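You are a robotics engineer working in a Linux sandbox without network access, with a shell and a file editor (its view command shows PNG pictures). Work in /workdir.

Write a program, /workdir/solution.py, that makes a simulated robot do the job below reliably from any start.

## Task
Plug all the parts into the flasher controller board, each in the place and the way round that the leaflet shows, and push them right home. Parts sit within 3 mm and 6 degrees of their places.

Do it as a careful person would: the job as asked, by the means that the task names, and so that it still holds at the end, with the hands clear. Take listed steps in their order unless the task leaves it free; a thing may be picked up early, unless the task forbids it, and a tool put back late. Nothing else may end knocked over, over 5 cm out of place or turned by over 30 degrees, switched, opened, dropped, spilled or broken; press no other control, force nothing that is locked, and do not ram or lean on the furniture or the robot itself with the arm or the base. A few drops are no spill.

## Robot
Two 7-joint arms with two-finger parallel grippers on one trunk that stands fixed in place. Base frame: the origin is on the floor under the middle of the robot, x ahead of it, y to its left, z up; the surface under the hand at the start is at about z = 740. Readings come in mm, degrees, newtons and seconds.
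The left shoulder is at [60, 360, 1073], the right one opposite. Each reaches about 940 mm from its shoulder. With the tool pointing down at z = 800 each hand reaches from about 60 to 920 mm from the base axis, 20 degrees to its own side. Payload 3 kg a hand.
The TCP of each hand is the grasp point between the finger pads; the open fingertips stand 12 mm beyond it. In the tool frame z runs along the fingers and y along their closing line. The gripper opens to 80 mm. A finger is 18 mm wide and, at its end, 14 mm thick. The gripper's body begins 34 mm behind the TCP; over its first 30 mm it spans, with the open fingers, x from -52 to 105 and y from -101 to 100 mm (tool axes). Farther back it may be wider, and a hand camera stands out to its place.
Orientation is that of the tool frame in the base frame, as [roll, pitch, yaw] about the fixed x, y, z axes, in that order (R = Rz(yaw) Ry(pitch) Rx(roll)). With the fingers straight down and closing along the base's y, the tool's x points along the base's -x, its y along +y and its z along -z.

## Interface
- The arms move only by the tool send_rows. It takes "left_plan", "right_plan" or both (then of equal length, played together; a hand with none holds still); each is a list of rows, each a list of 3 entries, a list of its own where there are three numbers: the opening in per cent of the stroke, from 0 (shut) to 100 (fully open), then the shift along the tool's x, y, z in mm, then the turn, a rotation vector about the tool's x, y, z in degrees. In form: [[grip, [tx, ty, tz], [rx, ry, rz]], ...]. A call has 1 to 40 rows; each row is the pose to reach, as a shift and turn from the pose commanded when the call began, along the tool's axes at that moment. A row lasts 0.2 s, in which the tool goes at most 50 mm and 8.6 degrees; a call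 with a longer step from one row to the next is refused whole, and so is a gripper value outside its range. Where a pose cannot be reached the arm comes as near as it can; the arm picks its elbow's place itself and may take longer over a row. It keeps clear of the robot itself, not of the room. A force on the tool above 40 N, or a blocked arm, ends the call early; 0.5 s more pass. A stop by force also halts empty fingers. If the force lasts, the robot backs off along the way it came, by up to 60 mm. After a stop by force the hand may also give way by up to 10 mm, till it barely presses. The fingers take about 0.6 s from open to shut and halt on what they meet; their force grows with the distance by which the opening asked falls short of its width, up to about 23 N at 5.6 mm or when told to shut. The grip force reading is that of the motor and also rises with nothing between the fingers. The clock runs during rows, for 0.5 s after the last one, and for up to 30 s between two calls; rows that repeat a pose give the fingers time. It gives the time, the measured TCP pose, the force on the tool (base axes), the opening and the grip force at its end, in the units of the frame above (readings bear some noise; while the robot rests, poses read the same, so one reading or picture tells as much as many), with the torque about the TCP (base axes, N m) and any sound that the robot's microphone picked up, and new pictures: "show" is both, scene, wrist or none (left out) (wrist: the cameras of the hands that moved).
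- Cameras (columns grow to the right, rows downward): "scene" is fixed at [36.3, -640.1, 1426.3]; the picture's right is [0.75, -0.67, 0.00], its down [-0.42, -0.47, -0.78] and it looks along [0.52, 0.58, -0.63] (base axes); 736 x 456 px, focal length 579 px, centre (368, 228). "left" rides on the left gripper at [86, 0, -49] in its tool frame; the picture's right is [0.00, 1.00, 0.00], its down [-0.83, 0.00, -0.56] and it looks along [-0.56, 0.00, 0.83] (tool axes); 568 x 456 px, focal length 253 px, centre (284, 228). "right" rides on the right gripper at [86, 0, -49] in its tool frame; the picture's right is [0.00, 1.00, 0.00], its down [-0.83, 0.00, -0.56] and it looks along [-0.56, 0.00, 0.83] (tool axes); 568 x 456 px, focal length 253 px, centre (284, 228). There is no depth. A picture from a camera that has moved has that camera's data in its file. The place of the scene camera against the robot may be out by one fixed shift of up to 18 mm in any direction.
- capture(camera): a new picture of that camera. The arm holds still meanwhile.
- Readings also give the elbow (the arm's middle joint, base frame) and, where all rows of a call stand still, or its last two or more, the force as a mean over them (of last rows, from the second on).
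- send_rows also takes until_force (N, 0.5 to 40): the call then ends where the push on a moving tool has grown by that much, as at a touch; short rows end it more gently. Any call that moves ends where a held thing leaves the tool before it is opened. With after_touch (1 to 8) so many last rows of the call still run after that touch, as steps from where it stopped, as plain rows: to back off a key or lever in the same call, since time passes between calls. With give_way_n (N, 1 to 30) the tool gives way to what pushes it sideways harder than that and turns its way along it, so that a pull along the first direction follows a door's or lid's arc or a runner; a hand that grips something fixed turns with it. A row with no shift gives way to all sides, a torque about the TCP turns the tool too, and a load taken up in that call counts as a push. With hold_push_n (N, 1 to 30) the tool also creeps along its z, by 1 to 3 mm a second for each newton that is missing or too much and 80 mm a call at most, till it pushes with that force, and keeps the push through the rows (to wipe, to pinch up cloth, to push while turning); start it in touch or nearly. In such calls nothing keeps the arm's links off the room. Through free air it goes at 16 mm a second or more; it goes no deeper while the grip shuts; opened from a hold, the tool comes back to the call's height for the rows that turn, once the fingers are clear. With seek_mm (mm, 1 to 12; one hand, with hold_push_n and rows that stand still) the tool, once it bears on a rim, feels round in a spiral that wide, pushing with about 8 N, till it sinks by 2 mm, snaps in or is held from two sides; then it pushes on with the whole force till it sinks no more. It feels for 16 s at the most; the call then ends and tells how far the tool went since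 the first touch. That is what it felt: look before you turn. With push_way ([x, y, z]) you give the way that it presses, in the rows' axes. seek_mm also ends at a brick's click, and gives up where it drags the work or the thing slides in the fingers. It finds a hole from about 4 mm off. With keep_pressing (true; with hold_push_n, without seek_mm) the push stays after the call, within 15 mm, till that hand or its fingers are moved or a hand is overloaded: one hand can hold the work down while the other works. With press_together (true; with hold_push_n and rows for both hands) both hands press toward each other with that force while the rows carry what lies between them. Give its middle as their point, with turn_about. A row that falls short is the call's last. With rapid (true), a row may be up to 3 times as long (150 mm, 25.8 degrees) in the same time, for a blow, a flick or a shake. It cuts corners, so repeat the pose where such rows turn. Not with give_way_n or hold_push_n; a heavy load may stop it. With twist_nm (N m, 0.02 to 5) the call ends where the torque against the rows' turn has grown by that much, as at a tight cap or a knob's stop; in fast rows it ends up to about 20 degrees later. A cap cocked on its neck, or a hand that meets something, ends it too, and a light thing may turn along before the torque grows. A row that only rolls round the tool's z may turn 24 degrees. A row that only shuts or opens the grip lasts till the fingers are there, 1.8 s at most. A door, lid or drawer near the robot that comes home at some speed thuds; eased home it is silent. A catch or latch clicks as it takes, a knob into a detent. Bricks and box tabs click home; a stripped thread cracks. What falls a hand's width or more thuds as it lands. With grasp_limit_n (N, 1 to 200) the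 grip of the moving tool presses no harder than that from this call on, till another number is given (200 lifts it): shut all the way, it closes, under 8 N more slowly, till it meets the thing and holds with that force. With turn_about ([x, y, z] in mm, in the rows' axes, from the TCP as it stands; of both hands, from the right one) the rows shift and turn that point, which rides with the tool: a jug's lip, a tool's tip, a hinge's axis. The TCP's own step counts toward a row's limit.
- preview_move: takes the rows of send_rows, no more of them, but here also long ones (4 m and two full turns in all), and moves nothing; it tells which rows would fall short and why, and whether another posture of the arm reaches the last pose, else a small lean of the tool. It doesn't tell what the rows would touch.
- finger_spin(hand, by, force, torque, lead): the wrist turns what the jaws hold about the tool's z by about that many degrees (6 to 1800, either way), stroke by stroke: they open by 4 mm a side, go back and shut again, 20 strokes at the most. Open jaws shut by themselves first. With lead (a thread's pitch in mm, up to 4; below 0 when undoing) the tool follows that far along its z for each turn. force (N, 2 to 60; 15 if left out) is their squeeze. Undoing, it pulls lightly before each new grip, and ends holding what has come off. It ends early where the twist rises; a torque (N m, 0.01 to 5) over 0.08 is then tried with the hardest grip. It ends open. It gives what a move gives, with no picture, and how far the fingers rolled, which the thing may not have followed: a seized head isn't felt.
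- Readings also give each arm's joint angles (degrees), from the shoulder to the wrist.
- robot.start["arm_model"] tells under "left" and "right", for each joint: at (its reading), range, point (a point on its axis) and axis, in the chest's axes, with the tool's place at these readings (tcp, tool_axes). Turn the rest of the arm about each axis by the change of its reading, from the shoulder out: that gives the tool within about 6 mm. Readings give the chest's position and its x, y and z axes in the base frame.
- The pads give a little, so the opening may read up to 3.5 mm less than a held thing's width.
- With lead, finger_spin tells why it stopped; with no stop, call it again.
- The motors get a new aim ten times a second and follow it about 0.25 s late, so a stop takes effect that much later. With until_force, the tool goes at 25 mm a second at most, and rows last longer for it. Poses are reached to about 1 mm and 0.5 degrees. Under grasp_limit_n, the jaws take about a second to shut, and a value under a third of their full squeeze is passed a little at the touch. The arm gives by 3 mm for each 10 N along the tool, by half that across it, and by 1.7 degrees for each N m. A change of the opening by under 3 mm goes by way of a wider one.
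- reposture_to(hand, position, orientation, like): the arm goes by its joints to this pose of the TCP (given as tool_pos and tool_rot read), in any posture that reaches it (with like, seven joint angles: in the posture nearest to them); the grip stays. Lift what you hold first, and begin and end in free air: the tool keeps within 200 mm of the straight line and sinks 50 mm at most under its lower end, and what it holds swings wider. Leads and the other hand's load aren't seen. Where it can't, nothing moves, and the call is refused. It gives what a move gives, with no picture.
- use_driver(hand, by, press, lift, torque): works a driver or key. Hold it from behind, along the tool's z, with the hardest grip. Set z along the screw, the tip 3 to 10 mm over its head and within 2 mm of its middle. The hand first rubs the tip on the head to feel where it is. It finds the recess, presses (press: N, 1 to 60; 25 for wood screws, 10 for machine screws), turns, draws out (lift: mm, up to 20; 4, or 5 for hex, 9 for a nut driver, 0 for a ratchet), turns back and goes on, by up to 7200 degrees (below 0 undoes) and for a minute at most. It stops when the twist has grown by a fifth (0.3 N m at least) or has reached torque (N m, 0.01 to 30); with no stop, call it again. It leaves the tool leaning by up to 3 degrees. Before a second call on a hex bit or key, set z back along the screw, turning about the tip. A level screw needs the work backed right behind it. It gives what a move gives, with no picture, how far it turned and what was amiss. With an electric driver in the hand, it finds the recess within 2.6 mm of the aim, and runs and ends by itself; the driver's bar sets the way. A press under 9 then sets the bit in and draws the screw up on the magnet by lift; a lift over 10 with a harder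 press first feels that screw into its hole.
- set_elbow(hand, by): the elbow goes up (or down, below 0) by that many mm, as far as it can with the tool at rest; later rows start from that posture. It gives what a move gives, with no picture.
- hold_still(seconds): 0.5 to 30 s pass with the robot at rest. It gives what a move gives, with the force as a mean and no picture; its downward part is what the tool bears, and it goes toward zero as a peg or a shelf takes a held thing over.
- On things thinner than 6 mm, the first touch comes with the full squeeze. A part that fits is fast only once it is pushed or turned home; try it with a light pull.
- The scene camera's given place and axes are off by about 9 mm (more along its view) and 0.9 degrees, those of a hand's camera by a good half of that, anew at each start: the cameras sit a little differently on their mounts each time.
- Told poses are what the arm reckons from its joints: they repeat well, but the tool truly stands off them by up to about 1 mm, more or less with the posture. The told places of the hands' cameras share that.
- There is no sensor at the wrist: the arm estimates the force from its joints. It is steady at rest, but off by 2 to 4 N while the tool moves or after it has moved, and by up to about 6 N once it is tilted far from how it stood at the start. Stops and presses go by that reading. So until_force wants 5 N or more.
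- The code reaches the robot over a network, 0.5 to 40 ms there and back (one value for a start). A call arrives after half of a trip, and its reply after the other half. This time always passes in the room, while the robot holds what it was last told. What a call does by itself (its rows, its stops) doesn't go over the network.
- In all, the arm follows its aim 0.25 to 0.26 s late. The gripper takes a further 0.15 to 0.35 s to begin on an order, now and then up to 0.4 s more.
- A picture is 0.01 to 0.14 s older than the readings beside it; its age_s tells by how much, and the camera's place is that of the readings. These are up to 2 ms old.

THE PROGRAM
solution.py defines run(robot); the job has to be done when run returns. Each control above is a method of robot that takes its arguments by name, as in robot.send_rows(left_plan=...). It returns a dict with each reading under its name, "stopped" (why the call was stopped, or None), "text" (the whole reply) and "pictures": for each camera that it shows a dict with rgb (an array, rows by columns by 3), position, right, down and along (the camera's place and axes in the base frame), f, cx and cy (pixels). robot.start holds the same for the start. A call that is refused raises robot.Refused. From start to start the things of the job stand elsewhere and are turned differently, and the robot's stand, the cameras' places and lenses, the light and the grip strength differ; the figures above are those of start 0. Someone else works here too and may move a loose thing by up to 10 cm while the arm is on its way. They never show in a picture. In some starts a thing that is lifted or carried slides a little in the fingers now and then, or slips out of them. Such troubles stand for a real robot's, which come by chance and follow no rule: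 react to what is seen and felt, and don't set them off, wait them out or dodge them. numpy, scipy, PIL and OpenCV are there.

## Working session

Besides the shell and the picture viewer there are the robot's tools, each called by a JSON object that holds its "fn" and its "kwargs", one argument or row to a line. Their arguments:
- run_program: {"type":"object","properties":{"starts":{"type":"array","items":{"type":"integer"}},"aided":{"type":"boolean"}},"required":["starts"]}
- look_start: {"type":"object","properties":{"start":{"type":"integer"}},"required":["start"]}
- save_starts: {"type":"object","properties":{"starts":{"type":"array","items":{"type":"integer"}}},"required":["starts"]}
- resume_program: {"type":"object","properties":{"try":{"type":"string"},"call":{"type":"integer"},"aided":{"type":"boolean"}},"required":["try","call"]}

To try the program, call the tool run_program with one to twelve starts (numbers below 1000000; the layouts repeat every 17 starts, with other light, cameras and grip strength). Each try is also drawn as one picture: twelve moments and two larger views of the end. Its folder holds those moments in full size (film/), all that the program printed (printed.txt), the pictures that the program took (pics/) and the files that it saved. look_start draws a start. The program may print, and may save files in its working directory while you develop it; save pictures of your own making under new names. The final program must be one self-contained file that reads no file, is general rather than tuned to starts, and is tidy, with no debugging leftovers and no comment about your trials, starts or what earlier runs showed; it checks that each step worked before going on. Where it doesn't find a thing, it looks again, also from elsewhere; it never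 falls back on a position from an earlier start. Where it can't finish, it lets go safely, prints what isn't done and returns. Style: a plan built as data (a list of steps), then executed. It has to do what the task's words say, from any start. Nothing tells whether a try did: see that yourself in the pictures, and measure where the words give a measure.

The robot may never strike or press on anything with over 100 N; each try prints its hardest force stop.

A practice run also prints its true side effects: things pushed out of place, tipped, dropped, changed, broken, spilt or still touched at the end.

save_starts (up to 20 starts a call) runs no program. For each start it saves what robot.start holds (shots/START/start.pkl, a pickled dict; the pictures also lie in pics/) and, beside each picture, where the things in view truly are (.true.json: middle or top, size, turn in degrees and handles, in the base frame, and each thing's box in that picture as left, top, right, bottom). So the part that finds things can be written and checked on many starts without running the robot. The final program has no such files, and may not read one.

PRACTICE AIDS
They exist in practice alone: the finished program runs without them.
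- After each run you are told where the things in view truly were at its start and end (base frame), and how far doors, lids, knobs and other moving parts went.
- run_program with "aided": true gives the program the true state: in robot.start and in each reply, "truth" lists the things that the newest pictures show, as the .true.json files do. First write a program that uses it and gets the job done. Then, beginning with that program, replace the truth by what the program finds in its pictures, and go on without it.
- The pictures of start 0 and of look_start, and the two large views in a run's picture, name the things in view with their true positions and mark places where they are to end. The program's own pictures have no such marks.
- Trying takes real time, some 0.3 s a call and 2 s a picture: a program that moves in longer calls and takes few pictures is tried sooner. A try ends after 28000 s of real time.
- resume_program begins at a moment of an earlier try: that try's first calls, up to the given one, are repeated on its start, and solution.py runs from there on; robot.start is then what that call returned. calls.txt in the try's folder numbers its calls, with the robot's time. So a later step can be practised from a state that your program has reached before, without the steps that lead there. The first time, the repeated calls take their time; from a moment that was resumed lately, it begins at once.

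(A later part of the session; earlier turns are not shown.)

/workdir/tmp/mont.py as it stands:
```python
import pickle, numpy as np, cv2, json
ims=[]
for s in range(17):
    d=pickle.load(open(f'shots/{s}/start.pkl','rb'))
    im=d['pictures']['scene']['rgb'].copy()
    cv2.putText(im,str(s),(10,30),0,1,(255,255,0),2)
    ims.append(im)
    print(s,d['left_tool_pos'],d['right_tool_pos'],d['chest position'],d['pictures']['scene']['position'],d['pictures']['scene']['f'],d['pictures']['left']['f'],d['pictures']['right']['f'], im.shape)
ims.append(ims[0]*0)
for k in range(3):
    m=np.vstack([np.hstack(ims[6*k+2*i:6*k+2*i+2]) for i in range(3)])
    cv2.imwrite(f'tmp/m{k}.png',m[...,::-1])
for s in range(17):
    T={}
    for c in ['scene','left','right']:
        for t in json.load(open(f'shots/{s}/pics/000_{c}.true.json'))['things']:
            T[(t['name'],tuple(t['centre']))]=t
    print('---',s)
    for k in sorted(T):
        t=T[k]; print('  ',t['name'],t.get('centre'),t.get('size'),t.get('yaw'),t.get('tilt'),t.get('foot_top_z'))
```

```bash
cd /workdir && ls -la . dev src runs && cat src/a_geometry.py
```

```text
.:
total 44
drwxr-xr-x  9 agent agent 4096 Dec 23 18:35 .
drwxr-xr-x 22 root  root  4096 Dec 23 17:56 ..
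drwxr-xr-x  2 agent agent 4096 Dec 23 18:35 dev
drwxr-xr-x  2 agent agent 4096 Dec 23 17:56 pics
drwxr-xr-x 15 agent agent 4096 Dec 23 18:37 runs
drwxr-xr-x 19 agent agent 4096 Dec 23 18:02 shots
-rw-r--r--  1 agent agent 3757 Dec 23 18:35 solution.py
drwxr-xr-x  2 agent agent 4096 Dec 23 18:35 src
drwxr-xr-x  3 agent agent 4096 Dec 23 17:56 start0
drwxr-xr-x  2 agent agent 4096 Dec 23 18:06 tmp

dev:
total 56
drwxr-xr-x 2 agent agent 4096 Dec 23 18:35 .
drwxr-xr-x 9 agent agent 4096 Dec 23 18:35 ..
-rw-r--r-- 1 agent agent 3748 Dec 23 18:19 ba.py
-rw-r--r-- 1 agent agent 2712 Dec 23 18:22 base.py
-rw-r--r-- 1 agent agent  782 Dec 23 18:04 e1.py
-rw-r--r-- 1 agent agent 1774 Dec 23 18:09 e2.py
-rw-r--r-- 1 agent agent 2239 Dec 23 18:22 e3.py
-rw-r--r-- 1 agent agent 1045 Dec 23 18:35 e4.py
-rw-r--r-- 1 agent agent 1065 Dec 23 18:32 handm.py
-rw-r--r-- 1 agent agent 1693 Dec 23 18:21 iktest.py
-rw-r--r-- 1 agent agent  811 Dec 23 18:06 mont.py
-rw-r--r-- 1 agent agent  941 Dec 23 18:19 ortho.py
-rw-r--r-- 1 agent agent  926 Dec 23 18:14 show.py
-rw-r--r-- 1 agent agent 1340 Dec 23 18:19 sweep.py

runs:
total 60
drwxr-xr-x 15 agent agent 4096 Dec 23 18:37 .
drwxr-xr-x  9 agent agent 4096 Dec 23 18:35 ..
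drwxr-xr-x  3 agent agent 4096 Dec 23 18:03 002_start1
drwxr-xr-x  4 agent agent 4096 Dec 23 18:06 003_start0
drwxr-xr-x  4 agent agent 4096 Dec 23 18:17 004_start0
drwxr-xr-x  4 agent agent 4096 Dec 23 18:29 005_start0
drwxr-xr-x  4 agent agent 4096 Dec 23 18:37 006_start0
drwxr-xr-x  4 agent agent 4096 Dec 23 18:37 006_start1
drwxr-xr-x  4 agent agent 4096 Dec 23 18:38 006_start2
drwxr-xr-x  4 agent agent 4096 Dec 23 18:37 006_start3
drwxr-xr-x  4 agent agent 4096 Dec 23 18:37 006_start4
drwxr-xr-x  4 agent agent 4096 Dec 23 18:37 006_start5
drwxr-xr-x  4 agent agent 4096 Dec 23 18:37 006_start6
drwxr-xr-x  4 agent agent 4096 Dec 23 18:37 006_start7
drwxr-xr-x  4 agent agent 4096 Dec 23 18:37 006_start8

src:
total 16
drwxr-xr-x 2 agent agent 4096 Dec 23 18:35 .
drwxr-xr-x 9 agent agent 4096 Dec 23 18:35 ..
-rw-r--r-- 1 agent agent 4497 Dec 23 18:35 a_geometry.py
"""Plugs the thirteen parts into the flasher controller board, in the leaflet's order.

Lengths are in mm and angles in degrees; a pose is a 4 x 4 matrix.
"""
import itertools
import math
from dataclasses import dataclass, field

import cv2
import numpy as np
from scipy.optimize import least_squares
from scipy.spatial.transform import Rotation

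# ----------------------------------------------------------------------------------------------
# Geometry
# ----------------------------------------------------------------------------------------------

X, Y, Z = np.eye(3)


def pose(rotation=None, position=(0, 0, 0)):
    result = np.eye(4)
    if rotation is not None:
        result[:3, :3] = rotation
    result[:3, 3] = position
    return result


def shift(*position):
    return pose(position=np.ravel(position))


def rotation_by(vector):
    """The rotation matrix of a rotation vector."""
    return cv2.Rodrigues(np.radians(np.asarray(vector, float)))[0]


def rotation_vector(rotation):
    return Rotation.from_matrix(rotation[:3, :3]).as_rotvec(degrees=True)


def turn(axis, angle):
    return pose(rotation_by(axis * angle))


def inverse(transform):
    back = transform[:3, :3].T
    return pose(back, -back @ transform[:3, 3])


def apply(transform, points):
    return np.asarray(points, float) @ transform[:3, :3].T + transform[:3, 3]


def nudged(transform, step):
    """The pose after a step (shift and rotation vector) along its own axes."""
    return transform @ pose(rotation_by(step[3:]), step[:3])


def step_between(first, second):
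    relative = inverse(first) @ second
    return np.r_[relative[:3, 3], rotation_vector(relative)]


def distance(first, second):
    return float(np.linalg.norm(first[:3, 3] - second[:3, 3]))


def wrap(angle):
    return (angle + 180) % 360 - 180


def bearing(vector):
    return math.degrees(math.atan2(vector[1], vector[0]))


def angle_between(first, second):
    return math.degrees(math.acos(np.clip(first @ second, -1, 1)))


def tool_pose(position, yaw=0, tilt=0):
    """Fingers down; at yaw 0 the camera is on the robot's side, and a tilt above 0 raises it."""
    return shift(position) @ turn(Z, yaw) @ turn(Y, 180 + tilt)


def tool_yaw(tool):
    return bearing(tool[:3, 1]) - 90


def tool_tilt(tool):
    return math.degrees(math.atan2(tool[2, 0], -tool[2, 2]))


class Boxes:
    """A set of oriented boxes, for collision tests."""

    def __init__(self, centres=(), axes=(), halves=()):
        self.centres = np.reshape(centres, (-1, 3))
        self.axes = np.reshape(axes, (-1, 3, 3))
        self.halves = np.reshape(halves, (-1, 3))

    @classmethod
    def spanning(cls, *spans):
        """Boxes along the axes, each given as (x0, x1, y0, y1, z0, z1)."""
        spans = np.reshape(spans, (-1, 3, 2)).astype(float)
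        return cls(spans.mean(2), np.tile(np.eye(3), (len(spans), 1, 1)), np.ptp(spans, axis=2) / 2)

    def at(self, transform):
        return Boxes(apply(transform, self.centres), transform[:3, :3] @ self.axes, self.halves)

    def __add__(self, other):
        return Boxes(np.vstack([self.centres, other.centres]), np.vstack([self.axes, other.axes]),
                     np.vstack([self.halves, other.halves]))

    def distances(self, points):
        """How far each point is from each box."""
        local = np.einsum("pbi,bij->pbj", np.reshape(points, (-1, 1, 3)) - self.centres, self.axes)
        return np.linalg.norm(np.maximum(np.abs(local) - self.halves, 0), axis=2)

    def gap(self, other, enough=30.0):
        """The least gap to another set, by separating axes; below 0 where they overlap."""
        reach = np.linalg.norm(self.halves, axis=1)[:, None] + enough
        mine, theirs = np.nonzero(other.distances(self.centres) < reach)
        if not len(mine):
            return enough
        a, b = self.axes[mine].transpose(0, 2, 1), other.axes[theirs].transpose(0, 2, 1)
        crossed = np.cross(a[:, :, None], b[:, None]).reshape(-1, 9, 3)
        length = np.linalg.norm(crossed, axis=2, keepdims=True)
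        crossed = np.where(length > 1e-3, crossed / (length + 1e-9), a[:, :1])
        ways = np.concatenate([a, b, crossed], axis=1)
        apart = np.abs(ways @ (other.centres[theirs] - self.centres[mine])[:, :, None])
        apart -= np.abs(ways @ self.axes[mine]) @ self.halves[mine][:, :, None]
        apart -= np.abs(ways @ other.axes[theirs]) @ other.halves[theirs][:, :, None]
        return min(enough, float(apart.max(axis=1).min()))
```

```bash
cd /workdir && cat dev/base.py dev/e4.py dev/iktest.py dev/show.py dev/mont.py
```

```text
import math, pickle, json, time
import numpy as np, cv2
from scipy.spatial.transform import Rotation as Rot
def rotm(rpy): return Rot.from_euler('xyz', rpy, degrees=True).as_matrix()
def rv(axis, deg): 
    a=np.asarray(axis,float); return Rot.from_rotvec(a/np.linalg.norm(a)*math.radians(deg)).as_matrix()
X,Y,Z=np.eye(3)
DOWN=np.diag([-1.,1,-1])
def tool(yaw=0,tilt=0):
    return rv(Z,yaw)@DOWN@rv(Y,tilt)
CAMP=np.array([86.,0,-49]); CAMA=np.array([-0.563,0,0.8266])
class Dev:
    def __init__(s,robot):
        s.r=robot; s.last=robot.start; s.grip={'left':100,'right':100}; s.log=[]
    def pose(s,h):
        return rotm(s.last[h+'_tool_rot']),np.array(s.last[h+'_tool_pos'],float)
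    def rows(s,h,R,p,step=40,ang=7.5,grip=None):
        R0,p0=s.pose(h)
        d=R0.T@(np.asarray(p,float)-p0); w=Rot.from_matrix(R0.T@R).as_rotvec(degrees=True)
        n=max(1,int(math.ceil(max(np.linalg.norm(d)/step,np.linalg.norm(w)/ang))))
        g=s.grip[h] if grip is None else grip
        s.grip[h]=g
        return [[g,(d*k/n).tolist(),(w*k/n).tolist()] for k in range(1,n+1)]
    def move(s,h,R,p,step=40,ang=7.5,grip=None,hold=1,**kw):
        while True:
            rows=s.rows(h,R,p,step,ang,grip); more=len(rows)+hold>40
            rows=rows[:35] if more else rows+[rows[-1]]*hold
            s.last=s.r.send_rows(**{h+'_plan':rows},**kw)
            if s.last['stopped']: print('STOP',s.last['stopped']); break
            if not more: break
        R1,p1=s.pose(h)
        print(h,'t',s.last['time_s'],'err',np.round(p1-p,1),np.round(Rot.from_matrix(R1@R.T).as_rotvec(degrees=True),1),'F',s.last[h+'_wrist_force'],'w',s.last[h+'_width'],'q',s.last[h+'_joint angles'])
        return s.last
    def setgrip(s,h,g,**kw):
        s.grip[h]=g
        s.last=s.r.send_rows(**{h+'_plan':[[g,[0,0,0],[0,0,0]]]*3},**kw)
        print(h,'grip',s.last[h+'_width'],s.last[h+'_grasp_force'],s.last['stopped'])
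    def look(s,h,target,dist,yaw=0,tilt=0,**kw):
        R=tool(yaw,tilt); p=np.asarray(target,float)-R@CAMA*dist-R@CAMP
        s.move(h,R,p,**kw); return s.snap(h)
    def snap(s,c,tag=''):
        r=s.r.capture(camera=c)
        s.log.append(dict(cam=c,tag=tag,pic=r['pictures'][c],state={k:v for k,v in s.last.items() if k not in('pictures',)},truth=r.get('truth')))
        return r
    def save(s): pickle.dump(s.log,open('log.pkl','wb'))
def put(d,h,yaw,p,force=12):
    d.move(h,tool(yaw),np.array(p)+[0,0,22]); d.move(h,tool(yaw),np.array(p)+[0,0,22]); d.snap(h,'over')
    d.move(h,tool(yaw),np.array(p)+[0,0,-4],step=3,until_force=force,hold=0); print('   z above home',round(d.pose(h)[1][2]-p[2],1),[l for l in d.last['text'].split('\n') if 'sound' in l or 'heard' in l])
    d.snap(h,'in')
def run(robot):
    d=Dev(robot)
    def both(pl,pr):
        rl=d.rows('left',*pl); rr=d.rows('right',*pr); n=max(len(rl),len(rr))+1
        d.last=robot.send_rows(left_plan=rl+[rl[-1]]*(n-len(rl)),right_plan=rr+[rr[-1]]*(n-len(rr)))
        if d.last['stopped']: print(d.last['stopped'])
    def cam(p,yaw,tilt):
        R=tool(yaw,tilt); return R,np.array(p,float)-R@CAMP
    both(cam([520,260,1200],0,25),cam([520,-260,1200],0,25))
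    T=d.snap('left','high')['truth']+d.snap('right','high')['truth']
    H=[t['centre'] for t in T if t['name']=='parts holder']; a=max(H,key=lambda c:c[1]); b=min(H,key=lambda c:c[1])
    bx,by=(a[0]+b[0])/2,(a[1]+b[1])/2; print(bx,by)
    d.move('right',tool(),[400,-560,1050])
    for h,s in(('left',1),('right',-1)):
        for dx,dy,z,yaw,tilt in [(-110,290,1020,0,34),(0,290,1010,0,12),(0,140,1010,0,12),(-110,130,1020,0,34),(-110,-10*s,980,0,25),(-60,110,940,-60,10)]:
            d.move(h,*cam([bx+dx,by+s*dy,z],yaw*s,tilt)); d.snap(h,'survey')
        d.move(h,tool(),[400,s*560,1050])
    d.save()
import pickle, numpy as np, math
from scipy.spatial.transform import Rotation as Rot
np.set_printoptions(suppress=True,precision=1,linewidth=150)
st=pickle.load(open('shots/0/start.pkl','rb')); L=pickle.load(open('runs/004_start0/log.pkl','rb'))
m=st['arm_model']['right']; c=np.array(st['chest position'])
P=np.array(m['point'])+c; A=np.array(m['axis']); A/=np.linalg.norm(A,axis=1)[:,None]; at=np.array(m['at'])
def fk(q):
    R=np.eye(3); t=np.zeros(3); ps=[];ax=[]
    for i in range(7):
        ps.append(R@P[i]+t); ax.append(R@A[i]); Ri=Rot.from_rotvec(A[i]*math.radians(q[i]-at[i])).as_matrix()
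        t=t+R@(P[i]-Ri@P[i]); R=R@Ri
    p=R@(np.array(m['tcp'])+c)+t; ax=np.array(ax)
    return R@np.array(m['tool_axes']).T,p,np.vstack([np.cross(ax,p-np.array(ps)).T/1000,ax.T])
def track(q,R1,p1,W,k,qref):
    R0,p0,_=fk(q); w=Rot.from_matrix(R1@R0.T).as_rotvec(); n=max(1,int(math.ceil(max(np.linalg.norm(p1-p0)/40,np.linalg.norm(w)*57.3/7.5))))*2
    for s in list(np.arange(1,n+1)/n)+[1]*7:
        R,p,J=fk(q); e=np.r_[(p0+s*(p1-p0)-p)/1000,Rot.from_matrix(Rot.from_rotvec(w*s).as_matrix()@R0@R.T).as_rotvec()]
        Ji=W[:,None]*J.T@np.linalg.inv(J*W@J.T+1e-6*np.eye(6))
        q=q+np.degrees(Ji@e)+(np.eye(7)-Ji@J)@(k*(qref-q))
    return q
for k in (0,0.01,0.03):
  errs=[]
  for i in range(6,31):
    a,b=L[i-1]['state'],L[i]['state']; q0=np.array(a['right_joint angles']); q1=np.array(b['right_joint angles'])
    R1=Rot.from_euler('xyz',b['right_tool_rot'],degrees=True).as_matrix()
    q=track(q0,R1,np.array(b['right_tool_pos']),np.ones(7),k,at); errs.append(abs(q-q1).max())
    if k==0 and i%4==0: print(q1,q-q1,fk(q1)[1]-b['right_tool_pos'])
  print(k,np.array(errs))
import sys, pickle, cv2, numpy as np
# show.py run out cols scale idx[:x0,y0,x1,y1]...   (pictures turned upright)
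L=pickle.load(open(f'runs/{sys.argv[1]}/log.pkl','rb'))
out,cols,sc=sys.argv[2],int(sys.argv[3]),float(sys.argv[4])
ims=[]
for a in sys.argv[5:]:
    crop=None
    if ':' in a: a,c=a.split(':'); crop=list(map(int,c.split(',')))
    e=L[int(a)]; im=e['pic']['rgb'][...,::-1]
    if crop: im=im[crop[1]:crop[3],crop[0]:crop[2]]
    if e['cam']!='scene': im=im[::-1,::-1]
    im=cv2.resize(im,None,fx=sc,fy=sc,interpolation=cv2.INTER_CUBIC if sc>1 else cv2.INTER_AREA)
    cv2.putText(im,f"{a} {e['tag']}",(4,14),0,0.5,(0,255,255),1); ims.append(im)
H=max(i.shape[0] for i in ims);W=max(i.shape[1] for i in ims)
ims=[cv2.copyMakeBorder(i,0,H-i.shape[0],0,W-i.shape[1],0) for i in ims]
while len(ims)%cols: ims.append(ims[0]*0)
cv2.imwrite(out,np.vstack([np.hstack(ims[i:i+cols]) for i in range(0,len(ims),cols)]))
import sys, cv2, numpy as np
# mont.py out cols scale rot files...
out,cols,sc,rot=sys.argv[1],int(sys.argv[2]),float(sys.argv[3]),int(sys.argv[4])
ims=[]
for f in sys.argv[5:]:
    crop=None
    if ':' in f: f,c=f.split(':'); crop=list(map(int,c.split(',')))
    im=cv2.imread(f)
    if crop: im=im[crop[1]:crop[3],crop[0]:crop[2]]
    if rot: im=im[::-1,::-1]
    im=cv2.resize(im,None,fx=sc,fy=sc,interpolation=cv2.INTER_CUBIC if sc>1 else cv2.INTER_AREA)
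    cv2.putText(im,f.split('/')[-1][:-4],(4,14),0,0.5,(0,255,255),1)
    ims.append(im)
H=max(i.shape[0] for i in ims);W=max(i.shape[1] for i in ims)
ims=[cv2.copyMakeBorder(i,0,H-i.shape[0],0,W-i.shape[1],0) for i in ims]
while len(ims)%cols: ims.append(ims[0]*0)
cv2.imwrite(out,np.vstack([np.hstack(ims[i:i+cols]) for i in range(0,len(ims),cols)]))
```

View /workdir/start0/pics/000_scene.png

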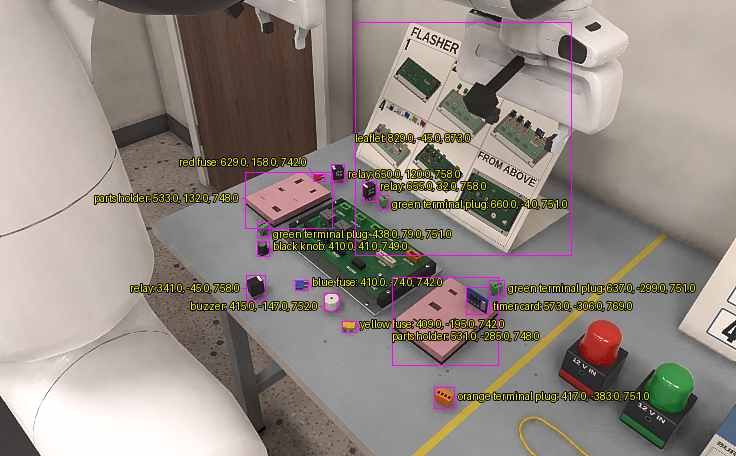

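```bash
cd /workdir && sed -e "s/^        print(h,'t'.*$/        pass/" dev/base.py > tmp/base_q.py && cat tmp/base_q.py dev/e4.py > solution.py && python3 dev/show.py 006_start1 tmp/a.png 3 1 0 1 2 3 4 5 6 7 8
```

```text
(no output)
```

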